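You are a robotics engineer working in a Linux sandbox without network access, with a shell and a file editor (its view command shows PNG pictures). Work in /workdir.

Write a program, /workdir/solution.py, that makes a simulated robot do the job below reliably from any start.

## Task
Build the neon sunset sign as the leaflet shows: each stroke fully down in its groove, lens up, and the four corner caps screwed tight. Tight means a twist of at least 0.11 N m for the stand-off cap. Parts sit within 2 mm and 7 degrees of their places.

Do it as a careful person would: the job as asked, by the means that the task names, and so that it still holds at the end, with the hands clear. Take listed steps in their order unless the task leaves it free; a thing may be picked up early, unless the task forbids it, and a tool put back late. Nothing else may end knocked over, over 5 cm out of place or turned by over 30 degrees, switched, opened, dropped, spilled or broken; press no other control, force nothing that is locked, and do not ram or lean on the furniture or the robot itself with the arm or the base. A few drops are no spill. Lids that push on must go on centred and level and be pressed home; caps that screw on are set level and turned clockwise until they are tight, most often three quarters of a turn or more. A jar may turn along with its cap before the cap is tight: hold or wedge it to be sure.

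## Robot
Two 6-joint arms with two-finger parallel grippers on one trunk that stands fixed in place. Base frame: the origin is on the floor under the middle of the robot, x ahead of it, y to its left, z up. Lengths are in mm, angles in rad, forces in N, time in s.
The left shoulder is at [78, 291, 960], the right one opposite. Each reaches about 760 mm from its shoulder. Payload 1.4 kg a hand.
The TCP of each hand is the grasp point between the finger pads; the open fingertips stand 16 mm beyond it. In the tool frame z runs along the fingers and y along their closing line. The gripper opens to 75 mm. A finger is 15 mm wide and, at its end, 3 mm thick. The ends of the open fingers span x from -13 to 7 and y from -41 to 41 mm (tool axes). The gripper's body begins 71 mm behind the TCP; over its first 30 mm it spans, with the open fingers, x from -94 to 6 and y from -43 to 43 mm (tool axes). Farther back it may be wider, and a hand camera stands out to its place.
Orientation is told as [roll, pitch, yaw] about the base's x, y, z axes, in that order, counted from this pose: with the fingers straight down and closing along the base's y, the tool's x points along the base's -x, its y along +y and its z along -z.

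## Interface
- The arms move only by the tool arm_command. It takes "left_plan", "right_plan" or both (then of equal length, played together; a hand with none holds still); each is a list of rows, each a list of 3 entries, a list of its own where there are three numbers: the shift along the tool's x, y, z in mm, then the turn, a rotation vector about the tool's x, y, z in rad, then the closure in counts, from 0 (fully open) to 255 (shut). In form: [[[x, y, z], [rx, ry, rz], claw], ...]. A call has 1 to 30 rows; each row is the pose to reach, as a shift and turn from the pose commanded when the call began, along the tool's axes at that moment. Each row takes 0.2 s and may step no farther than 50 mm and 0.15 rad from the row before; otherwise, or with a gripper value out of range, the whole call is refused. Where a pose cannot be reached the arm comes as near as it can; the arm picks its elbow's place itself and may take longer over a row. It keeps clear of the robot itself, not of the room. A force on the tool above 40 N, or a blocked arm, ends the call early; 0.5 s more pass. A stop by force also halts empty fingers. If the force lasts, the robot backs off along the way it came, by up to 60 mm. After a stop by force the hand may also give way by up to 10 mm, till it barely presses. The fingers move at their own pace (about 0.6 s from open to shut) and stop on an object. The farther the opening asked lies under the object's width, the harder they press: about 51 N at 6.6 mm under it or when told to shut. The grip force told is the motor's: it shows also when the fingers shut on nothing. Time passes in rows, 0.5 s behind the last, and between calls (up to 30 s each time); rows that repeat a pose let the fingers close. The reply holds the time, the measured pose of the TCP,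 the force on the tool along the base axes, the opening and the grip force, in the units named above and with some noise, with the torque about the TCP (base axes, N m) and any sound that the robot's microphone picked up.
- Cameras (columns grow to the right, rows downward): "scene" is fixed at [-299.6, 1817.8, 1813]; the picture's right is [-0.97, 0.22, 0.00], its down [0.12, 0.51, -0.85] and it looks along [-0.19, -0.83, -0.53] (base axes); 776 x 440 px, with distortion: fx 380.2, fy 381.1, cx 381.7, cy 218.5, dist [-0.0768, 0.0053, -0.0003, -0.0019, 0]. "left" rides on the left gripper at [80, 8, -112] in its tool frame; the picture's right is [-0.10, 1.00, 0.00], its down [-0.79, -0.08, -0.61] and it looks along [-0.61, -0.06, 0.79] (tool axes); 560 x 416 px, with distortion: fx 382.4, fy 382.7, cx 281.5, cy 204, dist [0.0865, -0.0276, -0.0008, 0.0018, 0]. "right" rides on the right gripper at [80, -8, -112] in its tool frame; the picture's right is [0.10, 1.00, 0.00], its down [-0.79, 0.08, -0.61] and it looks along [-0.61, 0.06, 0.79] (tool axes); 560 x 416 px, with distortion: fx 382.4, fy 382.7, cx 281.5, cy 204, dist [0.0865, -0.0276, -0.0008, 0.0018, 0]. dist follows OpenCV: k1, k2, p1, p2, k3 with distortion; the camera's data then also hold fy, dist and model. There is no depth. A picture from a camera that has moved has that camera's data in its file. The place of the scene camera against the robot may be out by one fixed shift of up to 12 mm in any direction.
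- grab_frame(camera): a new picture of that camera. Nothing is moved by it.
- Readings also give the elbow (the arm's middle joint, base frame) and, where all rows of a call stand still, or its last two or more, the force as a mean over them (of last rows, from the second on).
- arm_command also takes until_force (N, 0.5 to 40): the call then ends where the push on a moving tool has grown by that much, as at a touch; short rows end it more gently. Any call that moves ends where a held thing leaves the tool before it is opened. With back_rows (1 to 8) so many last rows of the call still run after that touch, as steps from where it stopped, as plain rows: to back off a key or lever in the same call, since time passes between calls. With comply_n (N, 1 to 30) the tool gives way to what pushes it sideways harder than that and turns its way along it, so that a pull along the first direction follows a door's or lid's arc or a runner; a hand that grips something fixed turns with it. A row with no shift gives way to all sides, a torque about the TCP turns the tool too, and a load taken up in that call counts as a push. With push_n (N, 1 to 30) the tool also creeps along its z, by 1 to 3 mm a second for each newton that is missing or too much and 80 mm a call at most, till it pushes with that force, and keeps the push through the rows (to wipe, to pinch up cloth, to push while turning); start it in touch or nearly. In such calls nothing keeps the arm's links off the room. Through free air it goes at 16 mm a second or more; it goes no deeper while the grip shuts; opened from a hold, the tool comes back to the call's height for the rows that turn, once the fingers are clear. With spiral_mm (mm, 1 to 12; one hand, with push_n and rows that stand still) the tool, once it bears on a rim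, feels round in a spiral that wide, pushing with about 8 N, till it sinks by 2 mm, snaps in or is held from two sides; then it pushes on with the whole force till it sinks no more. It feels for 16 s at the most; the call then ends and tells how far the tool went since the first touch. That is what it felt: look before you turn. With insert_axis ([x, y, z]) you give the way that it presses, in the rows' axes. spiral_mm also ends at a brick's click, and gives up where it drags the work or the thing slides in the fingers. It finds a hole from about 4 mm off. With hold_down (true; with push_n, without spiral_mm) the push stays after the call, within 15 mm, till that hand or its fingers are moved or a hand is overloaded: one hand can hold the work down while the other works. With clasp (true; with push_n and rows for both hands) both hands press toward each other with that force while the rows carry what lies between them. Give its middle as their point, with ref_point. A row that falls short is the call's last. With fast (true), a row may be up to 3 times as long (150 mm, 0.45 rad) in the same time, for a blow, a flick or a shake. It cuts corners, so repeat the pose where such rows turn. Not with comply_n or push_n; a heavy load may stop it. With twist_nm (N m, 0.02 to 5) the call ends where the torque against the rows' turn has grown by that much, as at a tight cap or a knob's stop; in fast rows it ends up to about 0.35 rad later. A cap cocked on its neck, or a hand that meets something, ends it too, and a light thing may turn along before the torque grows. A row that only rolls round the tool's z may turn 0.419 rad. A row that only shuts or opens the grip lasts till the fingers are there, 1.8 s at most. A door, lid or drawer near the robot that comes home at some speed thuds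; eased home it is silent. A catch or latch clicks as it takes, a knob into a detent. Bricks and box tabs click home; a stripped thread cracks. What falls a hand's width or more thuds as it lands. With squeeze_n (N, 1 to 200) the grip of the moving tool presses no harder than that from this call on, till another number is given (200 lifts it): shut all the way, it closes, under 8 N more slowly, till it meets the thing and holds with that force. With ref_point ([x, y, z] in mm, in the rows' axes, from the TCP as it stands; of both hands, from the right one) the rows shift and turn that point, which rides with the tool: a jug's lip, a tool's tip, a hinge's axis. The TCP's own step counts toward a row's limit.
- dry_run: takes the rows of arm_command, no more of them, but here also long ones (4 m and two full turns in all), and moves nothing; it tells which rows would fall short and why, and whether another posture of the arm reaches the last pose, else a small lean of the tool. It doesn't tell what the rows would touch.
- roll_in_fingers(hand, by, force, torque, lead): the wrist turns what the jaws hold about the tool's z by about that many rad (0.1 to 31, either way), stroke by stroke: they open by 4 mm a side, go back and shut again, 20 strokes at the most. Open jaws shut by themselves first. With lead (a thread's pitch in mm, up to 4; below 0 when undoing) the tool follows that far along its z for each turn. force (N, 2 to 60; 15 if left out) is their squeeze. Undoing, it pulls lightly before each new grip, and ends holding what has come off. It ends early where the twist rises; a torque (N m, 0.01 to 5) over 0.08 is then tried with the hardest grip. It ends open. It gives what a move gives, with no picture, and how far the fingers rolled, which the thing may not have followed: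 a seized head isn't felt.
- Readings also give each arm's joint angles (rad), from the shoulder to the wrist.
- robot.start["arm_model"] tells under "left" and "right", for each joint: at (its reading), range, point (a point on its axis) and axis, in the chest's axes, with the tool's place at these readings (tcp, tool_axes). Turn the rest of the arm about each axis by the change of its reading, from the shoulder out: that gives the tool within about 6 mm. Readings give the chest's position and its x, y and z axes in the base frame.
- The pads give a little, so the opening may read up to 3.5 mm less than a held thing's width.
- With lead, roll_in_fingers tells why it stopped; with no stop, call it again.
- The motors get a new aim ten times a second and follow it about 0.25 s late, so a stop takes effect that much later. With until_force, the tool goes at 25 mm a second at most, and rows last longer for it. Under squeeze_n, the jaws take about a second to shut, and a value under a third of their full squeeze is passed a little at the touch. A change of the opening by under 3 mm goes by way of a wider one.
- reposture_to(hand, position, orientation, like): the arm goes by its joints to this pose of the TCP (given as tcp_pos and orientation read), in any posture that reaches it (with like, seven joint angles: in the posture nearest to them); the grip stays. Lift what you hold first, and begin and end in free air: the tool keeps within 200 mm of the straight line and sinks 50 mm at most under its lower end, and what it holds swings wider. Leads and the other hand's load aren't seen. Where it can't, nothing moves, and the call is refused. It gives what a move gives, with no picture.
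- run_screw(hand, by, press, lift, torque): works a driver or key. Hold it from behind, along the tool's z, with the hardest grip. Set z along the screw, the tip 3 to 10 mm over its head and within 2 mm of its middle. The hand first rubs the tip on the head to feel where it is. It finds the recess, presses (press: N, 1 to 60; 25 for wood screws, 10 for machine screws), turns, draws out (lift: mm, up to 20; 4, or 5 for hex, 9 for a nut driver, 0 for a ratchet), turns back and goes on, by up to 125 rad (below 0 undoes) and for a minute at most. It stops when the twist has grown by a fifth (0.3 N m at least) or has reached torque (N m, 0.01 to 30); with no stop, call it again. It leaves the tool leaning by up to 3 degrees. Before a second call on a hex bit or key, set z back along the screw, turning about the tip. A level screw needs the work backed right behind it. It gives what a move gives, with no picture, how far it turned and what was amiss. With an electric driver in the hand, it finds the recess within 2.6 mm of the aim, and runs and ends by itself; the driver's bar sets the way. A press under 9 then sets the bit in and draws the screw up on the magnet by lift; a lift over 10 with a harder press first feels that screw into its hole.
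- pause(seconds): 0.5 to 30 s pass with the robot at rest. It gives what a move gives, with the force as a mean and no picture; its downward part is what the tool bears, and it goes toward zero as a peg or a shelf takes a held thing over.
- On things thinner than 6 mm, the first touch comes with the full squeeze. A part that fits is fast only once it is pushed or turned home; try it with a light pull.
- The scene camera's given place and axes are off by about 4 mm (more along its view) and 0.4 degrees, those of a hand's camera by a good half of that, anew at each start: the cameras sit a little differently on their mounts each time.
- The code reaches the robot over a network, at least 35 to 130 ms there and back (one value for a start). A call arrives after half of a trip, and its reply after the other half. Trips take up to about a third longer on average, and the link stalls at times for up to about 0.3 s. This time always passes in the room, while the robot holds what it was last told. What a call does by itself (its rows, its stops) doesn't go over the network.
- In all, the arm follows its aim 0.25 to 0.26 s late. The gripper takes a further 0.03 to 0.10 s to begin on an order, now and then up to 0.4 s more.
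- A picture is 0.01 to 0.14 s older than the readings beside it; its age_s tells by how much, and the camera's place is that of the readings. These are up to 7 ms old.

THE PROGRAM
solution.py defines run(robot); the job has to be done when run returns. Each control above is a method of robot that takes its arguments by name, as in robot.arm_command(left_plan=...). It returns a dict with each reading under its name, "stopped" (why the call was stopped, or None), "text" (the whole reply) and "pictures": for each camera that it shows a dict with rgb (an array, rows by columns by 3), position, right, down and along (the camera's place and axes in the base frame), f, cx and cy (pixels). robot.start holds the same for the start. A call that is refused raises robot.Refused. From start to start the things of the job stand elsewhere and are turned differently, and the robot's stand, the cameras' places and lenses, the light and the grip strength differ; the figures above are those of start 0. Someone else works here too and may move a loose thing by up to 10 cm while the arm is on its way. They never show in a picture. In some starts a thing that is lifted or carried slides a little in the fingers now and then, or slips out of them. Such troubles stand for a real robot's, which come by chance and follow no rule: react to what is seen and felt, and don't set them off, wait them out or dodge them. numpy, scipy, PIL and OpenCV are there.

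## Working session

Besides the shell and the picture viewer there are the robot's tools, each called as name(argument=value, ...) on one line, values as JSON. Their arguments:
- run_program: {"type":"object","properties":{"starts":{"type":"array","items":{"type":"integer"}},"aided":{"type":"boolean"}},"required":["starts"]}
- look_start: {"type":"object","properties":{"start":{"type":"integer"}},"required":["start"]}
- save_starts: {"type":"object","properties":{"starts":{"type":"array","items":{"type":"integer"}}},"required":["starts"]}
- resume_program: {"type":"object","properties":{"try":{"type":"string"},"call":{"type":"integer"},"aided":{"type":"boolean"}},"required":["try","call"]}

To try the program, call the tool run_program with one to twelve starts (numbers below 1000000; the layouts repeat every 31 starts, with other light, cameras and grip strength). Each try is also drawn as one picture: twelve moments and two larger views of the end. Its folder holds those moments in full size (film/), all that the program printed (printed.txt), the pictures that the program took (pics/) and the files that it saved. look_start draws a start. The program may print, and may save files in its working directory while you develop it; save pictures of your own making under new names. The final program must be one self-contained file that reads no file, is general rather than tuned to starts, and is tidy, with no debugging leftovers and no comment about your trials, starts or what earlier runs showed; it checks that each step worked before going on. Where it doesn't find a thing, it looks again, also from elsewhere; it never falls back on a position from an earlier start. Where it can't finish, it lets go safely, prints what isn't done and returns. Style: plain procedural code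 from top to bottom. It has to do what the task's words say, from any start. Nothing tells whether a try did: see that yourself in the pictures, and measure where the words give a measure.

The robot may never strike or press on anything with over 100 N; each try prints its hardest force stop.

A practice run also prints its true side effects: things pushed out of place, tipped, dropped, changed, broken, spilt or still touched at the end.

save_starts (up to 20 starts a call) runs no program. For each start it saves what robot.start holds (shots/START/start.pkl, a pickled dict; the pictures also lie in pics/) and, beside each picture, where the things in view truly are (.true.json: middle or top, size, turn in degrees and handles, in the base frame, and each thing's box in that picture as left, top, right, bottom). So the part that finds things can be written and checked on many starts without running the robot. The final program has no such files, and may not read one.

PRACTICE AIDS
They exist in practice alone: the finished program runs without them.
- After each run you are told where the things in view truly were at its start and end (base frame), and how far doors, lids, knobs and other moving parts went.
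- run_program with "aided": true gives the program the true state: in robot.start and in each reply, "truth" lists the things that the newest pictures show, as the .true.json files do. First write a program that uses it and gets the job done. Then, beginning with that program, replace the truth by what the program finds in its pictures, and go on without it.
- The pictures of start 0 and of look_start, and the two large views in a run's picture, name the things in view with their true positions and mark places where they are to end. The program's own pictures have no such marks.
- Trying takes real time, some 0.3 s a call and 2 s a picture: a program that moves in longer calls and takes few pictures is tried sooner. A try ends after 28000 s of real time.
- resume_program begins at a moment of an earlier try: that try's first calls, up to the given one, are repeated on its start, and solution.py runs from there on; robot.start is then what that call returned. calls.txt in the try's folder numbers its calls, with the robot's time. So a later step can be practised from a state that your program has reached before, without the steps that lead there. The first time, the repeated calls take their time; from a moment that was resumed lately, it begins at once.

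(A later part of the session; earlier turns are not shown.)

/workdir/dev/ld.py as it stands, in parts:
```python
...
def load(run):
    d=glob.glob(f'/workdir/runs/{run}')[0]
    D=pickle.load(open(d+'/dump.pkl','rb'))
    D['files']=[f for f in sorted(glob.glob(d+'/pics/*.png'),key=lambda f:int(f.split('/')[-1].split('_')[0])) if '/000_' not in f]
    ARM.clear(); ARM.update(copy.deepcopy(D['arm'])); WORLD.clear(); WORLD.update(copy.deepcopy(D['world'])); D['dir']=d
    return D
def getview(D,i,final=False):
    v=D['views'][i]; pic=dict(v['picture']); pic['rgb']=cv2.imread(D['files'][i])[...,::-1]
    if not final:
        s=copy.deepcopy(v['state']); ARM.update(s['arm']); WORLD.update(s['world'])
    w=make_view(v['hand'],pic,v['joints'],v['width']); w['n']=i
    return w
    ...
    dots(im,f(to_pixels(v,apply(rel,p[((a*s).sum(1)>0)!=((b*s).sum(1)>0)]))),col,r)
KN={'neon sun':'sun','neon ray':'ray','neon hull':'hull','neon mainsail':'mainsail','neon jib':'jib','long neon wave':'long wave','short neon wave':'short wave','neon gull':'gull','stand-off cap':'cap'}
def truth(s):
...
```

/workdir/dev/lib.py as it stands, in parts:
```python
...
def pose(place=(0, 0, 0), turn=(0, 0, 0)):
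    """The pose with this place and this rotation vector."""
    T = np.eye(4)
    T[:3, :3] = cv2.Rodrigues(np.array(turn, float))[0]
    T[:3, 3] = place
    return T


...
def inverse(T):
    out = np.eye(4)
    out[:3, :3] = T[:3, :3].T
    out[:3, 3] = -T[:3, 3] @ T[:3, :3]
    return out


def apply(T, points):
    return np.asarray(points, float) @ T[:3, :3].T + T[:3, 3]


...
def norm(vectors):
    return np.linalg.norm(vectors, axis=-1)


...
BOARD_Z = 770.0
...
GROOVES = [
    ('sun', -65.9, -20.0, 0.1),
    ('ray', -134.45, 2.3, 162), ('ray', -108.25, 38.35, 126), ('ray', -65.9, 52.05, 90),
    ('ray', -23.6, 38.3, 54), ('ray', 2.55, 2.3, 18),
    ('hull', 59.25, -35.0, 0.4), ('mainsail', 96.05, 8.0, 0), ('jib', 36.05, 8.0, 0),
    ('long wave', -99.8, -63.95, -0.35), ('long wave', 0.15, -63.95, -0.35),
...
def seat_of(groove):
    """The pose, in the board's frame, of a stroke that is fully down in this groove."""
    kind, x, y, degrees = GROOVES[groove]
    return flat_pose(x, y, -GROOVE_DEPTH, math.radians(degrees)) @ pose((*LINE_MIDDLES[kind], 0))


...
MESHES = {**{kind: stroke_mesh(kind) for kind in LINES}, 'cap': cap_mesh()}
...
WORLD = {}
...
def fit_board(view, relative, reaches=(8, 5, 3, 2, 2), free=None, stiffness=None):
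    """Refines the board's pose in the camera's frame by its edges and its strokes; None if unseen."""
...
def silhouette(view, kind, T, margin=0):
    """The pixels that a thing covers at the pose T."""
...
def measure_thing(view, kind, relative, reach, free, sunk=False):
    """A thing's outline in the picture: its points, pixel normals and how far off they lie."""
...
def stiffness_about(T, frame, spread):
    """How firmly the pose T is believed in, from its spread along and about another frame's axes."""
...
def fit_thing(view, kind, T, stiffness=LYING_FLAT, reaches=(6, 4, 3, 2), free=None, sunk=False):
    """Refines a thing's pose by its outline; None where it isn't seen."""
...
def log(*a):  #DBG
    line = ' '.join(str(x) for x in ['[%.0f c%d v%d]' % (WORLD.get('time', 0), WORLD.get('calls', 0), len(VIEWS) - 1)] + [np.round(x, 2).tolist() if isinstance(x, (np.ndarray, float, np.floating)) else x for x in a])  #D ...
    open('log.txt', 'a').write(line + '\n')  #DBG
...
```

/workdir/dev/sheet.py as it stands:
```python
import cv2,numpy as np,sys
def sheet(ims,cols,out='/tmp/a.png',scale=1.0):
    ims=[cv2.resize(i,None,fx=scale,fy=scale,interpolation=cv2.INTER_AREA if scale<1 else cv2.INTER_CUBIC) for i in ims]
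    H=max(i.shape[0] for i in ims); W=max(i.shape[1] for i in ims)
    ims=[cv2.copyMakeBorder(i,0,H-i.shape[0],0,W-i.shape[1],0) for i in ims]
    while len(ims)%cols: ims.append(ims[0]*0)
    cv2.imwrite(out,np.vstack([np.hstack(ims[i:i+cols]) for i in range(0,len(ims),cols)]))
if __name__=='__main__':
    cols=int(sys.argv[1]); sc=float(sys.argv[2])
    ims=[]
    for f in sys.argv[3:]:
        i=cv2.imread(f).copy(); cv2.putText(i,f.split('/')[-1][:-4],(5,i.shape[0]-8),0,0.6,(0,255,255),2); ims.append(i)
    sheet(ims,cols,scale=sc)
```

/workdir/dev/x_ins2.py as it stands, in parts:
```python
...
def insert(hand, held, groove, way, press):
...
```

```bash
cd /workdir/runs; for r in 015_start9 015_start25; do grep -vE "settle|board (left|right)|things|errors|refit" $r/log.txt | cut -c1-200 | sed 's/stand-off //; s/, /,/g'; done
```

```text
[92 c64 v29] CAP 0 [356.42,172.44,770.0] left radius 322.7 tilt 0.0 0.0 sweep 151.83 [295.52,46.53]
[108 c73 v31] closed 22.0 53.7
[108 c74 v32]   grip [0.22,-0.05,0.0] [-0.0,-0.0,-0.01] 15 0.44
[110 c76 v33]   grip [-0.11,-0.02,-0.0] [-0.0,0.0,-0.0] 16 0.47
[110 c76 v33]   board [0.48,0.76,0.32] [-0.05,-0.03,0.07] 148 0.93
[111 c77 v33] C above [-0.2,-1.8,10.5,0.2,-0.0,-0.2]
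[113 c78 v33] C press [0.3,-0.0,4.2,0.0,-0.1,-0.0]
[113 c79 v34] C truth ('cap',[354.0,182.0,782.0],101.0,0,[775.0,789.0])
[116 c80 v34] C first [0.9,-0.3,4.0,-0.1,0.1,-67.7]
[123 c84 v35]   board [1.36,-0.0,0.51] [0.0,-0.13,-0.04] 123 0.92
[123 c84 v35] C truth ('cap',[354.0,182.0,782.0],33.0,0,[775.0,789.0])
[130 c86 v35] TURN 0 False True 0.15 [-1.8,-0.5,-1.4] [-1.8,-1.3,-1.2] [-0.7,-0.6,-1.4,0.1,0.2,-75.7] [4.5,-1.7,0.2] [0.09,0.06,0.01] 22.1 16.3
[143 c90 v35] TURN 1 False True 0.15 [-1.0,-1.1,-0.8] [-0.8,-0.6,-0.7] [-0.5,-0.9,-1.1,0.3,0.2,-75.5] [3.4,-0.2,-0.2] [0.0,0.07,-0.02] 22.0 16.1
[147 c93 v36]   board [0.15,-0.18,0.44] [-0.05,-0.09,0.11] 128 0.92
[147 c93 v36] C truth ('cap',[354.0,183.0,781.0],100.0,0,[774.0,788.0])
[153 c95 v36] TURN 2 True True 0.15 [-0.4,-1.1,-0.2] [-1.7,-0.4,-0.4] [-1.2,-0.3,-1.0,0.4,0.2,-75.6] [-2.1,1.9,0.3] [0.0,-0.15,0.05] 22.0 16.7
[163 c99 v36] TURN 3 True True 0.15 [-1.6,-1.4,-0.6] [-1.0,-1.2,0.4] [-0.8,1.5,-0.5,0.6,-0.2,-75.3] [-1.3,0.0,0.2] [-0.02,-0.21,0.06] 21.9 17.0
[169 c102 v37]   board [-0.19,0.25,-0.41] [0.0,0.16,-0.05] 126 0.93
[169 c102 v37] C truth ('cap',[354.0,183.0,780.0],162.0,0,[773.0,787.0])
[175 c104 v37] TURN 4 False True 0.15 [-1.2,-0.2,-1.3] [-0.5,-0.4,-0.7] [-0.1,-0.6,-0.8,0.2,0.2,-75.4] [3.8,-1.9,-0.5] [0.03,0.16,0.07] 22.0 16.2
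[189 c108 v37] TURN 5 False True 0.15 [-0.6,-0.8,-1.7] [-1.1,-1.1,-1.1] [-0.2,1.4,-1.6,0.5,-0.0,-75.3] [-3.1,1.4,-1.0] [0.01,-0.05,0.07] 21.8 16.0
[193 c111 v38]   board [0.92,0.93,0.06] [0.03,-0.13,-0.26] 132 0.93
[193 c111 v38] C truth ('cap',[355.0,184.0,779.0],-137.0,0,[772.0,786.0])
[199 c113 v38] TURN 6 True True 0.15 [-0.6,-1.7,-1.6] [-1.8,-2.1,-1.2] [-0.4,-0.3,-1.4,0.4,0.0,-75.4] [-0.3,-1.1,0.9] [0.03,0.05,0.08] 22.1 16.5
[209 c117 v38] TURN 7 True True 0.15 [-0.3,-0.5,-1.0] [-1.1,-0.9,-0.8] [-0.5,-0.8,-0.7,0.6,0.2,-75.4] [-0.4,-1.1,-0.1] [0.04,-0.13,0.07] 21.8 16.4
[215 c120 v39]   board [0.04,-0.77,0.03] [-0.0,-0.06,-0.16] 124 0.93
[215 c120 v39] C truth ('cap',[355.0,184.0,779.0],-77.0,0,[772.0,786.0])
[221 c122 v39] TURN 8 False True 0.15 [-0.2,-0.5,-1.3] [-1.1,-0.3,-0.9] [-0.2,-0.9,-0.9,0.3,0.4,-75.4] [2.7,-1.0,0.2] [0.04,0.1,0.05] 21.8 16.4
[236 c126 v39] TURN 9 False True 0.15 [-0.4,-1.1,-1.1] [-1.1,-0.2,-1.2] [-0.6,0.4,-0.6,0.4,-0.1,-75.0] [0.3,-1.0,0.8] [0.05,-0.06,0.12] 21.9 16.4
[240 c129 v40]   board [0.14,0.44,-0.14] [-0.0,-0.01,0.09] 130 0.94
[240 c129 v40] C truth ('cap',[355.0,184.0,778.0],102.0,0,[771.0,785.0])
[242 c131 v40] TEXT stopped in row 3 (left hand): the torque grew by the amount asked; the commanded pose is now the measured one
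[242 c131 v40] STOPPED stopped in row 3 (left hand): the torque grew by the amount asked; the commanded pose is now the measured one
[242 c131 v40] TURN 10 True False 0.15 [-0.8,-1.1,-1.6] [-1.0,-1.4,-1.5] [0.4,0.7,-1.5,0.5,-0.2,69.9] [4.3,-1.5,-0.8] [0.09,0.04,-0.01] 22.0 16.2
[242 c132 v41] C truth ('cap',[355.0,183.0,778.0],102.0,0,[771.0,785.0])
[248 c137 v41] TEXT stopped in row 3 (left hand): the torque grew by the amount asked; the commanded pose is now the measured one
[248 c137 v41] STOPPED stopped in row 3 (left hand): the torque grew by the amount asked; the commanded pose is now the measured one
[248 c137 v41] TURN 11 True False 0.15 [-3.6,-0.6,-2.6] [-1.0,-0.6,-1.6] [0.0,-0.4,-1.8,0.2,0.2,70.4] [5.4,0.1,0.6] [-0.05,0.0,-0.04] 22.0 16.3
[248 c138 v42] C truth ('cap',[355.0,184.0,778.0],101.0,0,[771.0,785.0])
[250 c142 v43]   board [-0.28,-0.29,-0.22] [-0.02,0.06,-0.11] 121 0.95
[250 c142 v43] C truth ('cap',[355.0,184.0,778.0],101.0,0,[771.0,785.0])
[259 c144 v43] TURN 12 False True 0.25 [-2.1,1.3,-1.9] [-0.7,0.8,-1.2] [-0.5,0.7,-1.3,0.4,-0.1,-75.0] [0.2,-1.8,1.1] [0.09,-0.08,0.1] 21.8 16.2
[272 c148 v43] TEXT stopped in row 14 (left hand): the held thing left the tool; the commanded pose is now the measured one
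[272 c148 v43] STOPPED stopped in row 14 (left hand): the held thing left the tool; the commanded pose is now the measured one
[272 c148 v43] TURN 13 False False 0.25 [0.1,-1.1,-1.0] [-1.4,-0.2,-1.4] [13.9,-11.5,-0.8,-2.9,2.4,-14.1] [2.7,-1.4,-0.7] [-0.06,-0.01,-0.05] 0.0 11.2
[272 c149 v44] C truth ('cap',[354.0,185.0,778.0],100.0,0,[771.0,785.0])
[275 c153 v45]   board [-1.34,0.57,-0.13] [-0.01,-0.02,0.04] 121 0.95
[275 c153 v45] C truth ('cap',[354.0,185.0,778.0],100.0,0,[771.0,785.0])
[277 c155 v45] TEXT stopped in row 3 (left hand): the torque grew by the amount asked; the commanded pose is now the measured one
[277 c155 v45] STOPPED stopped in row 3 (left hand): the torque grew by the amount asked; the commanded pose is now the measured one
[277 c155 v45] TURN 14 True False 0.4 [-3.9,3.0,-0.9] [-0.3,0.6,-2.0] [1.6,1.6,-1.9,-0.2,-0.2,69.5] [1.3,0.3,0.6] [-0.03,-0.02,-0.02] 21.3 53.8
[277 c156 v46] C truth ('cap',[355.0,186.0,778.0],103.0,0,[771.0,785.0])
[286 c161 v46] TEXT stopped in row 14 (left hand): the held thing left the tool; the commanded pose is now the measured one
[286 c161 v46] STOPPED stopped in row 14 (left hand): the held thing left the tool; the commanded pose is now the measured one
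[286 c161 v46] TURN 15 True False 0.7 [-2.0,-0.4,-2.3] [-0.8,0.1,-1.7] [12.4,-7.7,-0.8,-2.5,1.4,-24.3] [-0.6,0.6,0.3] [-0.03,-0.06,-0.01] 0.0 41.5
[286 c162 v47] C truth ('cap',[353.0,192.0,778.0],103.0,0,[771.0,785.0])
[291 c166 v48]   board [-2.9,6.31,0.05] [0.05,0.06,-0.2] 136 0.94
[291 c166 v48] C truth ('cap',[351.0,190.0,778.0],103.0,0,[771.0,785.0])
[298 c168 v48] TURN 16 False True 1.2 [-3.3,0.7,-0.4] [-1.3,-3.8,-0.4] [4.8,-6.5,-0.1,-1.0,1.4,-74.8] [2.0,-2.5,-0.3] [0.01,0.07,0.18] 20.2 53.6
[309 c172 v48] TEXT stopped in row 14 (left hand): the held thing left the tool; the commanded pose is now the measured one
[309 c172 v48] STOPPED stopped in row 14 (left hand): the held thing left the tool; the commanded pose is now the measured one
[309 c172 v48] TURN 17 False False 1.2 [-0.7,-0.6,-1.6] [1.4,-0.3,-1.5] [-11.2,18.2,2.7,2.3,-3.8,-19.8] [-1.3,1.3,-0.3] [0.02,0.02,-0.05] 0.0 41.7
[309 c173 v49] C truth ('cap',[363.0,194.0,778.0],98.0,0,[771.0,785.0])
[311 c176 v50] CAPPED ('cap',[363.0,194.0,778.0],98.0,0,[771.0,785.0])
[311 c176 v50] CAP 3 [586.45,-106.65,771.53] right radius 560.83 tilt 41.0 29.0 sweep 140.0 [496.88,-389.2]
[326 c187 v52] closed 21.5 54.0
[326 c188 v53]   grip [0.91,-0.16,0.0] [0.01,-0.0,-0.02] 33 1.0
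[329 c190 v54]   grip [0.47,0.07,0.0] [0.01,-0.0,-0.01] 20 0.61
[329 c190 v54]   board [-6.37,-1.49,-1.22] [0.09,0.11,-3.52] 37 0.47
[330 c191 v54] C above [0.7,0.2,10.2,-0.0,-0.2,-0.4]
[331 c192 v54] C press [1.2,0.4,9.5,-0.4,-0.4,-0.0]
[334 c193 v54] C circle 2.5 [1.8,0.1,9.6,-0.9,-0.5,0.1]
[336 c194 v54] C circle 3.5 [1.9,1.3,10.3,-1.2,-0.3,0.3]
[339 c195 v54] C circle 4.5 [2.5,1.0,9.4,-1.5,-0.3,0.5]
[341 c197 v54] C above [1.5,0.4,17.9,-0.4,-0.1,0.1]
[342 c198 v54] C press [1.8,1.2,9.3,-0.3,-0.1,0.2]
[345 c199 v54] C circle 2.5 [4.2,2.2,9.5,-0.7,-0.1,0.3]
[348 c200 v54] C circle 3.5 [4.6,0.8,9.8,-1.4,-0.1,0.3]
[350 c201 v54] C circle 4.5 [4.4,1.4,10.1,-2.1,-0.3,0.3]
[352 c203 v54] C above [0.2,-0.8,16.3,0.1,0.1,0.1]
[354 c204 v54] C press [1.9,1.1,9.0,-0.2,0.2,0.2]
[356 c205 v54] C circle 2.5 [3.8,2.5,9.7,-0.7,-0.1,0.3]
[359 c206 v54] C circle 3.5 [4.4,1.0,10.2,-1.3,-0.2,0.3]
[361 c207 v54] C circle 4.5 [4.0,1.3,9.6,-1.7,-0.3,0.4]
[363 c209 v54] C above [1.9,1.2,20.5,-0.3,-0.2,0.3]
[365 c210 v54] C press [3.3,2.1,9.4,-0.7,-0.1,0.3]
[367 c211 v54] C circle 2.5 [4.2,0.9,9.7,-0.9,-0.2,0.2]
[370 c212 v54] C circle 3.5 [4.2,1.2,10.3,-1.6,-0.4,0.4]
[372 c213 v54] C circle 4.5 [3.5,1.1,9.8,-1.7,-0.5,0.5]
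[373 c215 v55] C truth ('cap',[580.0,-94.0,796.0],99.0,0,[789.0,803.0])
[93 c64 v29] CAP 0 [327.73,193.64,770.0] left radius 288.09 tilt 0.0 0.0 sweep 151.83 [226.03,-125.64]
[106 c69 v31] CAP 3 [537.83,-109.57,770.0] right radius 514.38 tilt 8.0 8.0 sweep 151.83 [272.12,122.74]
[126 c81 v33] closed 21.5 50.9
[126 c82 v34]   grip [1.18,-1.87,-0.0] [-0.0,0.0,0.0] 9 0.29
[131 c84 v35]   grip [-0.89,0.09,-0.0] [-0.0,-0.0,0.01] 29 0.88
[131 c84 v35]   board [1.09,1.33,-0.04] [-0.04,0.02,0.08] 154 0.95
[132 c85 v35] C above [-1.6,-2.5,10.5,0.3,0.1,-0.2]
[134 c86 v35] C press [-0.5,-0.7,4.0,0.1,0.1,0.0]
[134 c87 v36] C truth ('cap',[533.0,-113.0,782.0],-21.0,0,[775.0,789.0])
[138 c88 v36] C first [-0.3,1.3,4.5,-0.3,-0.1,-67.3]
[142 c92 v37]   board [0.2,0.88,1.01] [0.12,-0.11,0.25] 138 0.88
[142 c92 v37] C truth ('cap',[533.0,-113.0,782.0],-88.0,0,[775.0,789.0])
[149 c94 v37] TURN 0 True True 0.15 [1.1,-0.9,-3.5] [0.2,-1.4,-2.4] [-0.0,-1.5,-3.6,0.4,0.6,-75.2] [0.2,-0.1,0.6] [-0.04,-0.02,0.06] 22.1 16.2
[159 c98 v37] TURN 1 True True 0.15 [1.0,-1.4,0.2] [-0.7,-1.5,-1.9] [-0.1,-1.1,-2.0,-0.2,0.2,-75.2] [-5.2,-2.1,0.5] [-0.05,0.04,0.07] 22.0 19.4
[165 c101 v38]   board [0.07,-0.91,-0.02] [-0.05,-0.08,-0.09] 149 0.9
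[165 c101 v38] C truth ('cap',[533.0,-113.0,781.0],-32.0,0,[774.0,788.0])
[172 c103 v38] TURN 2 False True 0.15 [-0.0,-2.5,-2.7] [-0.2,-0.9,0.4] [-0.6,0.2,-0.4,0.3,0.3,-75.1] [-6.3,-2.4,-0.1] [0.09,-0.05,0.09] 21.9 19.6
[183 c107 v38] TURN 3 False True 0.15 [2.0,-1.2,-2.3] [0.8,-1.0,0.4] [0.1,-0.1,-0.6,0.0,0.2,-75.4] [1.8,0.7,0.1] [0.1,-0.12,0.04] 22.1 19.6
[187 c110 v39]   board [0.43,0.54,0.38] [-0.02,-0.02,0.14] 143 0.88
[187 c110 v39] C truth ('cap',[534.0,-113.0,780.0],27.0,0,[773.0,787.0])
[193 c112 v39] TURN 4 True True 0.15 [0.1,-0.5,-4.0] [-0.2,-1.5,0.1] [-0.2,-0.7,0.3,-0.2,0.5,-75.3] [2.6,1.6,1.6] [0.0,0.02,0.05] 21.7 19.7
[204 c116 v39] TURN 5 True True 0.15 [-0.5,-2.2,-4.5] [-0.4,-0.1,-1.3] [-0.4,-1.5,-2.6,0.0,0.4,-75.3] [-9.8,-3.4,-0.1] [-0.03,-0.03,0.07] 22.2 16.0
[210 c119 v40]   board [0.04,0.19,0.02] [0.02,0.01,-0.07] 144 0.88
[210 c119 v40] C truth ('cap',[533.0,-113.0,779.0],86.0,0,[772.0,786.0])
[216 c121 v40] TURN 6 False True 0.15 [0.9,-1.8,-1.9] [0.6,-1.7,-0.8] [0.3,-1.8,-1.9,0.1,0.4,-75.6] [-8.6,-3.4,0.7] [0.06,-0.01,0.1] 22.0 20.0
[228 c125 v40] TURN 7 False True 0.15 [-0.1,-1.2,-3.8] [-0.3,-0.9,-0.1] [0.1,-1.2,-0.3,0.4,0.3,-75.4] [4.5,0.8,0.0] [-0.01,-0.08,0.06] 21.7 20.2
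[232 c128 v41]   board [0.74,-1.22,-0.07] [0.04,0.05,-0.03] 153 0.87
[232 c128 v41] C truth ('cap',[534.0,-113.0,779.0],146.0,0,[772.0,786.0])
[238 c130 v41] TURN 8 True True 0.15 [1.1,-0.9,-0.9] [-0.7,-0.2,-1.8] [-0.1,-0.4,-1.1,0.0,0.2,-75.2] [7.8,2.2,-0.6] [-0.01,0.04,0.11] 21.7 20.1
[245 c134 v41] TEXT stopped in row 4 (right hand): the torque grew by the amount asked; the commanded pose is now the measured one
[245 c134 v41] STOPPED stopped in row 4 (right hand): the torque grew by the amount asked; the commanded pose is now the measured one
[245 c134 v41] TURN 9 True False 0.15 [1.9,-0.9,-1.3] [0.0,-0.8,-2.9] [-0.5,-2.0,-2.6,0.5,0.5,55.3] [2.6,1.2,-0.1] [0.01,0.0,0.0] 21.9 20.4
[245 c135 v42] C truth ('cap',[534.0,-113.0,778.0],-21.0,0,[771.0,785.0])
[248 c139 v43]   board [-0.77,0.65,-1.04] [-0.11,0.05,0.13] 147 0.88
[248 c139 v43] C truth ('cap',[534.0,-113.0,778.0],-21.0,0,[771.0,785.0])
[252 c141 v43] TEXT stopped in row 9 (right hand): the torque grew by the amount asked; the commanded pose is now the measured one
[252 c141 v43] STOPPED stopped in row 9 (right hand): the torque grew by the amount asked; the commanded pose is now the measured one
[252 c141 v43] TURN 10 False False 0.15 [0.6,-2.9,-2.8] [1.0,-0.7,1.6] [2.6,0.4,1.3,-1.2,-0.0,23.1] [2.6,2.2,-1.0] [0.02,-0.04,-0.04] 22.0 18.3
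[252 c142 v44] C truth ('cap',[534.0,-113.0,778.0],-21.0,0,[771.0,785.0])
[259 c147 v44] TEXT stopped in row 4 (right hand): the torque grew by the amount asked; the commanded pose is now the measured one
[259 c147 v44] STOPPED stopped in row 4 (right hand): the torque grew by the amount asked; the commanded pose is now the measured one
[259 c147 v44] TURN 11 False False 0.15 [1.9,-2.8,0.0] [-0.3,-0.9,-4.0] [-0.2,0.2,-4.3,0.1,-0.1,56.6] [-2.2,-1.6,0.6] [0.01,-0.02,-0.1] 21.9 19.9
[259 c148 v45] C truth ('cap',[533.0,-113.0,778.0],-21.0,0,[771.0,785.0])
[261 c151 v46] CAPPED ('cap',[533.0,-113.0,778.0],-21.0,0,[771.0,785.0])
[261 c151 v46] CAP 2 [533.32,197.83,770.07] left radius 484.22 tilt 8.0 8.0 sweep 151.83 [226.12,-126.52]
```

```bash
cd /workdir/dev; cat > t21.py <<'E'
import re,ast,sys,numpy as np
for run in sys.argv[1:]:
    for l in open(f'../runs/{run}/log.txt'):
        v=re.search(r' v(-?\d+)\]',l).group(1); b=l.split('] ',1)[1].strip()
        if b.startswith('PLAN'): print('\n'+re.sub(r'\.\d+','',b),end=' ')
        if b.startswith('LEAD'): print(re.sub(r'\.\d+','',b))
        if b.startswith('I ') and 'truth' not in b:
            a=ast.literal_eval(b[b.index('['):]); print(' %s(%.1f %.1f %.1f)'%(b[2:4],*a[:3]),end='')
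        if 'I truth' in b or 'RESULT' in b:
            t=ast.literal_eval(b[b.index('('):]) if '(' in b else None; print(' v%s'%v,'RES' if 'RES' in b else '',t and (t[3],int(t[4][0])-766,int(t[4][1])-781),end='')
        if b.startswith(('STOP','TEXT')): print(' ',b[:90],end='')
E
python t21.py 015_start24 015_start0
```

```text
PLAN 0 sun left 0 [625, 349] tilt 22 8 LEAD sun 130 0 lever 19 radius 545 d vs radial 79
 ab(-2.2 -0.2 6.8) pr(-2.9 -0.4 5.9) ac(-2.7 -0.4 5.6) al(-1.3 -0.3 4.9) v34  (12, 0, 18) le(-1.0 -1.0 5.9) wi(-2.3 -1.0 5.6) v35  (3, 4, 9) ab(-2.9 -0.4 6.5) pr(-2.4 -1.6 3.9) ac(-2.5 -1.8 4.0) al(-0.5 -0.8 3.4) v37  (10, 0, 13) le(-1.3 -1.0 2.1) wi(-1.4 -0.7 1.7) v38  (1, 1, 2) v39 RES (0, 0, 0)
PLAN 1 ray left 0 [434, 86] tilt 8 8 LEAD ray 180 0 lever 19 radius 508 d vs radial 105
 ab(-2.8 -0.1 6.4) pr(-1.4 0.3 -2.0) ac(-1.8 0.1 -1.7) al(0.3 0.3 -2.0) v44  (10, 0, 6) le(-0.7 -0.5 0.5) wi(-0.9 0.5 0.3) v45  (2, 2, 3) v46 RES (0, 0, 0)
PLAN 2 ray right 0 [507, -333] tilt 15 8 LEAD ray 180 0 lever 18 radius 538 d vs radial -177
 ab(-2.4 -1.2 5.4) pr(-2.6 -0.9 4.7) ac(-2.9 -0.4 4.8) al(-2.2 0.3 4.4) v51  (10, 5, 11) le(-0.2 0.9 0.3) wi(-0.4 1.3 0.6) v52  (1, 1, 2) v53 RES (0, 0, 0)
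PLAN 5 ray right 0 [407, -407] tilt 8 8 LEAD ray 180 0 lever 16 radius 451 d vs radial -96
 ab(-3.4 -0.4 5.9) pr(-3.1 0.4 0.1) ac(-2.8 0.1 -0.2) al(-1.7 0.9 0.2) v58  (11, 0, 7) le(0.2 -0.2 1.0) wi(-0.8 -0.4 0.9) v59  (2, 2, 3) v60 RES (0, 0, 0)
PLAN 6 hull right 2 [720, -483] tilt 46 8 LEAD hull -64 0 lever 18 radius 397 d vs radial -167
 ab(-1.2 -0.0 6.7) pr(-2.5 -1.0 3.2) ac(-3.4 -1.2 3.7) al(-3.1 -0.9 4.0) v65  (11, 1, 16) le(-3.4 -0.8 4.8) wi(-4.6 -1.0 4.5) v66  (2, 5, 9) ab(-4.2 0.5 11.3) pr(-0.6 -1.1 2.3) ac(-0.6 -0.8 2.0) al(-0.9 -0.4 2.5) v68  (10, 0, 14) le(-0.6 -1.7 2.0) wi(-1.6 -2.0 1.5) v69  (2, 1, 6) v70 RES (0, 0, 0)
PLAN 8 jib right 0 [408, -482] tilt 8 8 LEAD jib -152 0 lever 23 radius 465 d vs radial 102
 ab(-2.6 1.2 4.9) pr(-1.2 -0.4 0.6) ac(-1.7 -0.4 0.9) al(0.1 -0.2 0.2) v75  (9, -1, 10) le(-0.9 -0.4 1.3) wi(-1.4 -0.4 1.8) v76  (1, 2, 3) v77 RES (0, 0, 0)
PLAN 9 long wave left 0 [481, 156] tilt 8 8 LEAD long wave -15 1 lever 40 radius 477 d vs radial 115
 ab(-2.4 1.4 4.7) pr(-3.4 -0.2 0.4) ac(-2.5 -0.6 0.6) al(-0.8 -1.0 -0.1) v82  (9, 0, 14) le(-1.4 -0.9 3.4) wi(-2.0 -0.5 3.4) v83  (1, 4, 5) ab(-2.8 0.6 10.1) pr(-3.5 -2.0 4.3) ac(-3.3 -2.2 4.7) al(-2.5 -2.5 4.5) v85  (10, 4, 19) le(-3.4 -2.8 5.3) wi(-2.8 -2.7 4.8) v86  (1, 5, 7) v87 RES (0, 5, 5)
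PLAN 10 long wave left 0 [549, 242] tilt 22 8 LEAD long wave -15 1 lever 39 radius 547 d vs radial 123
 ab(-1.3 0.7 5.3) pr(-1.9 -0.9 1.7) ac(-2.5 -0.8 -0.8) al(-1.7 -1.1 -1.1) v92  (10, -1, 14) le(-0.6 -1.3 1.5) wi(-2.8 0.2 2.7) v93  (1, 3, 5) v94 RES (0, 0, 0)
PLAN 12 short wave right 0 [310, -474] tilt 8 8 LEAD short wave -15 0 lever 26 radius 391 d vs radial -142
 ab(-1.4 0.3 6.1) pr(-2.1 -0.8 -0.6) ac(-2.0 -0.8 -0.6) al(-0.9 0.6 -0.5) v99  (10, 1, 11) le(-1.3 -0.2 1.5) wi(-1.7 -0.9 1.6) v100  (1, 4, 5) v101 RES (0, 0, 0)
PLAN 13 short wave right 0 [298, 210] tilt 22 8 LEAD short wave -15 0 lever 28 radius 340 d vs radial 50
 ab(-3.4 1.4 6.2) pr(-3.5 0.9 0.6) ac(-2.8 1.1 0.4) al(-1.4 1.9 -0.0) v106  (10, 1, 11) le(-1.4 0.7 1.9) wi(-1.3 0.5 2.7) v107  (2, 4, 6) v108 RES (0, 0, 0)
PLAN 15 gull right 0 [293, -76] tilt 8 8 LEAD gull -90 0 lever 9 radius 528 d vs radial 150
 ab(-2.2 0.2 4.3) pr(-2.6 0.3 3.8) ac(-3.0 0.2 4.5) al(-1.3 -1.3 3.6) v113  (9, 4, 8) le(-4.5 -1.8 5.2) wi(-7.2 -2.6 5.3) v114  (1, 5, 6) ab(-7.9 -4.7 19.2) pr(1.8 2.9 5.1) ac(1.7 2.3 5.3) al(2.2 1.3 4.7) v116  (10, 4, 8) le(-0.3 0.6 4.7) wi(-1.7 0.7 5.0) v117  (2, 4, 6) v118 RES (0, 5, 5)
PLAN 0 sun left 0 [493, 315] tilt 8 8 LEAD sun 90 10 lever 5 radius 517 d vs radial 25
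 ab(-25.4 6.0 6.3)  TEXT left hand out of reach, approached as far as the arm can: row 1 (row 1: joint 4 at it  STOPPED None pr(-31.1 7.3 4.2) ac(-33.2 8.1 3.5) al(-33.5 8.5 3.5) v34  (9, 3, 13) le(-29.1 6.7 2.6) wi(-28.8 6.2 2.8) v35  (8, 4, 11) ab(-32.4 10.0 4.1) pr(-32.1 6.4 3.4) ac(-30.2 9.0 3.0) al(-30.5 8.5 3.1) v37  (9, 4, 12) le(-24.0 4.9 3.4) wi(-24.1 4.6 2.9) v38  (7, 4, 11)  TEXT left hand out of reach, approached as far as the arm can: row 2 (row 2: joint 4 at it  STOPPED None v39 RES (0, 5, 5)
PLAN 1 ray left 0 [439, 229] tilt 8 8 LEAD ray 180 0 lever 16 radius 500 d vs radial 89
 ab(-2.7 -0.3 6.6) pr(-3.6 0.2 0.2) ac(-1.0 -0.0 0.8) al(-0.4 0.2 0.5) v44  (9, 1, 6) le(-1.6 0.1 4.1) wi(-1.8 0.5 3.8) v45  (2, 4, 5) ab(-2.5 -0.0 9.3) pr(-2.8 -2.4 4.7) ac(-2.5 -2.5 4.6) al(-1.3 -2.6 4.5) v47  (9, 5, 10) le(0.0 -2.5 4.5) wi(-2.5 -2.9 4.7) v48  (1, 5, 6) v49 RES (90, 5, -2)
PLAN 2 ray left 0 [323, -129] tilt 22 8 LEAD ray 0 0 lever 16 radius 542 d vs radial -125
 ab(-2.2 -1.6 4.1) pr(-1.5 -1.3 3.6) ac(-2.0 -1.8 -0.5) al(-1.0 -0.9 -0.2) v54  (10, 0, 6) le(-1.7 -1.6 0.6) wi(-2.6 -1.8 0.5) v55  (2, 1, 2) v56 RES (0, 0, 0)
PLAN 5 ray right 0 [391, -432] tilt 0 8 LEAD ray 180 0 lever 16 radius 517 d vs radial -108
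 ab(-1.9 -1.3 4.7) pr(-2.4 0.3 -0.5) ac(-2.6 0.3 -0.6) al(-0.5 1.1 -0.3) v61  (9, 0, 5) le(-1.5 0.7 0.2) wi(-1.6 0.2 -0.3) v62  (1, 0, 2) v63 RES (0, 0, 0)
PLAN 6 hull right 0 [471, -394] tilt 8 8 LEAD hull -64 0 lever 28 radius 447 d vs radial 176
 ab(-1.5 0.1 6.7) pr(-1.1 0.2 3.7) ac(-0.8 0.4 3.4) al(-0.5 -0.1 2.9) v68  (9, 1, 12) le(0.6 0.8 0.9) wi(0.5 0.3 1.0) v69  (1, 1, 2) v70 RES (0, 0, 0)
PLAN 7 mainsail left 2 [704, 332] tilt 46 8 LEAD mainsail -135 5 lever 15 radius 657 d vs radial 172
 ab(-0.7 -0.5 4.8) pr(-3.3 0.1 4.9) ac(-3.3 0.7 4.8) al(-2.7 0.6 4.3) v75  (11, 2, 20) le(6.6 2.2 -10.9) wi(-3.9 -0.2 2.4) v76  (3, 2, 6) v77 RES (0, 0, 0)
PLAN 8 jib right 0 [431, -316] tilt 8 8 LEAD jib -152 0 lever 22 radius 516 d vs radial 88
 ab(-1.9 -0.6 9.3) pr(-2.2 -0.5 3.1) ac(-2.1 -0.8 3.6) al(0.5 -0.8 2.9) v82  (9, 3, 14) le(-0.3 -1.1 4.0) wi(-1.6 -1.1 3.7) v83  (0, 5, 6) ab(-2.9 0.5 5.9) pr(-2.4 0.2 5.3) ac(-3.0 -0.2 5.8) al(-1.1 -0.1 5.0) v85  (11, 4, 17) le(-0.8 -0.4 5.3) wi(-2.9 -0.7 5.1) v86  (2, 5, 8) v87 RES (0, 5, 5)
PLAN 9 long wave left 0 [436, 416] tilt 8 8 LEAD long wave 165 1 lever 39 radius 452 d vs radial 98
 ab(-4.0 0.8 5.8) pr(-2.3 -0.8 -0.8) ac(-1.8 -0.9 -0.8) al(0.5 -0.7 -1.4) v92  (9, -1, 13) le(0.9 -0.7 -0.0) wi(-0.0 -0.6 -0.0) v93  (1, 1, 2) v94 RES (0, 0, 0)
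PLAN 10 long wave left 0 [336, 225] tilt 8 8 LEAD long wave 165 1 lever 39 radius 499 d vs radial 109
 ab(-2.7 1.3 4.4) pr(-3.1 -0.7 -0.7) ac(-3.6 -0.8 -0.2) al(-0.5 -1.3 -1.6) v99  (10, -1, 14) le(0.5 -0.9 0.9) wi(-0.3 -0.7 1.3) v100  (1, 2, 3) v101 RES (0, 0, 0)
PLAN 12 short wave right 0 [504, -303] tilt 8 8 LEAD short wave -15 0 lever 27 radius 479 d vs radial -154
 ab(-2.1 -0.7 6.4) pr(-2.0 0.2 -0.4) ac(-2.3 0.0 -0.3) al(-1.4 0.9 -0.6) v106  (9, -1, 9) le(-1.3 -0.5 -0.1) wi(-1.4 -0.2 0.3) v107  (0, 1, 1) v108 RES (0, 0, 0)
PLAN 13 short wave left 1 [628, 258] tilt 35 8 LEAD short wave 165 0 lever 26 radius 504 d vs radial -63
 ab(-3.6 -2.3 4.1) pr(-1.8 2.6 2.8) ac(-0.5 0.6 -0.0) al(1.1 0.2 -0.6) v113  (9, 0, 9) le(0.5 0.9 2.6) wi(0.5 0.7 3.1) v114  (1, 4, 5) ab(-3.7 -0.4 8.3) pr(-1.1 1.3 4.0) ac(-0.7 0.5 3.2) al(1.1 0.2 1.0) v116  (11, 0, 11) le(1.0 -0.4 0.1) wi(0.4 -0.0 -0.0) v117  (2, 0, 1) v118 RES (0, 0, 0)
PLAN 14 gull left 1 [321, 45] tilt 29 8 LEAD gull -90 0 lever 10 radius 589 d vs radial -154
 ab(-1.8 -2.1 5.0) pr(-2.6 0.2 3.4) ac(-2.5 1.4 4.0) al(-2.1 2.5 3.0) v123  (11, 1, 6) le(-2.1 1.4 1.3) wi(-2.3 2.0 1.4) v124  (2, 2, 3) v125 RES (0, 0, 0)
PLAN 15 gull right 0 [569, -416] tilt 29 8 
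```

```bash
cd /workdir/dev; cat > t22.py <<'E'
from ld import *
import ast,sys
lib.log=lambda *a:None
def check(view,groove):
    kind=GROOVES[groove][0]; board=WORLD['board']; T=board@seat_of(groove)
    near=pose(T[:3,3]*[1,1,0]+[0,0,BOARD_Z])
    free=view['free']&(1-silhouette(view,kind,T,9))
    fit=fit_board(view,inverse(view['camera'])@board,free=free,stiffness=stiffness_about(board,near,(3,3,1,.004,.004,.02)))
    if not fit: return None
    T=view['camera']@fit['relative']@seat_of(groove)
    e=measure_thing(view,kind,inverse(view['camera'])@T,8,view['free'],sunk=True)
    f=fit_thing(view,kind,T,np.diag(1/np.square([5,5,.02,.001,.001,.2])),(8,5,3,2),sunk=True)
    out=[fit['hits'],round(fit['share'],2)]
    if e: out+=[e[3],len(e[2]),round(np.mean(abs(e[2])<1.5),2),np.percentile(abs(e[2]),[50,80]).round(1).tolist()]
    if f:
        m=MESHES[kind][:,5]; d=norm(apply(f['pose'],m)-apply(T,m)).max(); out+=['fit',round(d,1),round(f['share'],2)]
    return out
res=[]
for run in sorted(glob.glob('../runs/01[1345]_start*')):
    run=run.split('/')[-1]
    try: L=[l for l in open(f'../runs/{run}/log.txt') if 'RESULT' in l]
    except: continue
    if not L: continue
    D=load(run)
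    for l in L:
        v=int(re.search(r' v(\d+)\]',l).group(1)); g=int(l.split('RESULT')[1].split()[0])
        view=getview(D,v); c=(WORLD['board']@seat_of(g))[:3,3]
        ts=[t for t in D['views'][v]['truth'] or [] if KN.get(t['name'])==GROOVES[g][0] and norm(np.array(t['centre'])[:2]-c[:2])<25]
        if not ts: continue
        t=ts[0]; res.append((t['foot_top_z'][1]>781.5 or t['tilt']>2,run,v,GROOVES[g][0],t['tilt'],t['foot_top_z'][1]-781,check(view,g)))
for r in sorted(res,key=lambda r:(r[0],r[3])): print(*r[1:])
E
python t22.py | sed 's/np.float64//g'
```

```text
numpy/_core/fromnumeric.py:3860: RuntimeWarning: Mean of empty slice.
  return _methods._mean(a, axis=axis, dtype=dtype,
numpy/_core/_methods.py:144: RuntimeWarning: invalid value encountered in scalar divide
  ret = ret.dtype.type(ret / rcount)
Traceback (most recent call last):
  File "/workdir/dev/t22.py", line 30, in <module>
    t=ts[0]; res.append((t['foot_top_z'][1]>781.5 or t['tilt']>2,run,v,GROOVES[g][0],t['tilt'],t['foot_top_z'][1]-781,check(view,g)))
                                                                                                                      ~~~~~^^^^^^^^
  File "/workdir/dev/t22.py", line 14, in check
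    if e: out+=[e[3],len(e[2]),round(np.mean(abs(e[2])<1.5),2),np.percentile(abs(e[2]),[50,80]).round(1).tolist()]
                                                               ~~~~~~~~~~~~~^^^^^^^^^^^^^^^^^^^
IndexError: index -1 is out of bounds for axis 0 with size 0
```

```bash
cd /workdir/dev; cat > /tmp/s.py <<'E'
import sys; sys.path.insert(0,'/workdir/dev')
from ld import *
D=load('015_start0'); a=[cv2.imread(D['files'][i]) for i in (49,46)]
a[0]=cv2.resize(a[0][40:248,140:420],None,fx=2,fy=2,interpolation=cv2.INTER_CUBIC)
a[1]=cv2.resize(a[1][40:248,140:420],None,fx=2,fy=2,interpolation=cv2.INTER_CUBIC)
D=load('015_start25'); a+=[cv2.imread(D['files'][i]) for i in (30,31)]
sheet(a,2,scale=1)
for i in (30,31): print([(t['name'],t['centre']) for t in D['views'][i]['truth']])
E
python /tmp/s.py; cat sheet.py; grep -E "refit|things" ../runs/015_start25/log.txt | cut -c1-1200
```

```text
[('grooved backboard', [430.0, 40.0, 760.0]), ('neon ray', [593.0, 17.0, 748.0]), ('neon ray', [527.0, -361.0, 748.0]), ('neon ray', [469.0, -196.0, 748.0]), ('neon ray', [622.0, -237.0, 748.0]), ('neon hull', [477.0, -293.0, 748.0]), ('neon mainsail', [734.0, 366.0, 748.0]), ('neon jib', [390.0, -236.0, 748.0]), ('long neon wave', [345.0, 437.0, 748.0]), ('long neon wave', [271.0, -351.0, 748.0]), ('long neon wave', [254.0, 473.0, 748.0]), ('short neon wave', [273.0, -18.0, 748.0]), ('short neon wave', [458.0, 301.0, 748.0]), ('neon gull', [351.0, -329.0, 748.0]), ('neon gull', [258.0, 62.0, 748.0]), ('stand-off cap', [270.0, 124.0, 747.0])]
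[('grooved backboard', [430.0, 40.0, 760.0]), ('neon ray', [593.0, 17.0, 748.0]), ('neon ray', [527.0, -361.0, 748.0]), ('neon ray', [469.0, -196.0, 748.0]), ('neon ray', [622.0, -237.0, 748.0]), ('neon hull', [477.0, -293.0, 748.0]), ('neon mainsail', [734.0, 366.0, 748.0]), ('neon jib', [390.0, -236.0, 748.0]), ('long neon wave', [345.0, 437.0, 748.0]), ('long neon wave', [271.0, -351.0, 748.0]), ('long neon wave', [254.0, 473.0, 748.0]), ('short neon wave', [273.0, -18.0, 748.0]), ('short neon wave', [458.0, 301.0, 748.0]), ('neon gull', [351.0, -329.0, 748.0]), ('neon gull', [258.0, 62.0, 748.0]), ('stand-off cap', [270.0, 124.0, 747.0])]
import cv2,numpy as np,sys
def sheet(ims,cols,out='/tmp/a.png',scale=1.0):
    ims=[cv2.resize(i,None,fx=scale,fy=scale,interpolation=cv2.INTER_AREA if scale<1 else cv2.INTER_CUBIC) for i in ims]
    H=max(i.shape[0] for i in ims); W=max(i.shape[1] for i in ims)
    ims=[cv2.copyMakeBorder(i,0,H-i.shape[0],0,W-i.shape[1],0) for i in ims]
    while len(ims)%cols: ims.append(ims[0]*0)
    cv2.imwrite(out,np.vstack([np.hstack(ims[i:i+cols]) for i in range(0,len(ims),cols)]))
if __name__=='__main__':
    cols=int(sys.argv[1]); sc=float(sys.argv[2])
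    ims=[]
    for f in sys.argv[3:]:
        i=cv2.imread(f).copy(); cv2.putText(i,f.split('/')[-1][:-4],(5,i.shape[0]-8),0,0.6,(0,255,255),2); ims.append(i)
    sheet(ims,cols,scale=sc)
[93 c64 v29] things [('cap', [226.0, -126.0], 0.81, 3), ('cap', [272.0, 123.0], 0.78, 5), ('cap', [318.0, -201.0], 0.79, 5), ('cap', [553.0, 247.0], 0.87, 6), ('gull', [261.0, 62.0], 0.64, 5), ('gull', [359.0, -328.0], 0.82, 3), ('hull', [483.0, -288.0], 0.88, 7), ('jib', [399.0, -233.0], 0.88, 5), ('long wave', [251.0, 473.0], 0.71, 2), ('long wave', [279.0, -350.0], 0.58, 2), ('long wave', [342.0, 437.0], 0.7, 4), ('mainsail', [732.0, 371.0], 0.58, 2), ('ray', [431.0, 394.0], 0.91, 3), ('ray', [475.0, -193.0], 0.92, 8), ('ray', [535.0, -356.0], 0.92, 4), ('ray', [595.0, 21.0], 0.93, 6), ('ray', [628.0, -232.0], 0.92, 5), ('short wave', [277.0, -17.0], 0.85, 6), ('short wave', [457.0, 302.0], 0.82, 4), ('sun', [555.0, 370.0], 0.9, 5)]
[104 c66 v30]   refit cap [0.09, -0.88, 0.0] -0.43 39 0.98
[118 c73 v32]   refit cap [1.7, 1.27, 0.0] -3.37 37 0.92
[120 c76 v33]   refit cap [0.61, -0.38, 0.0] -2.3 26 0.65
```

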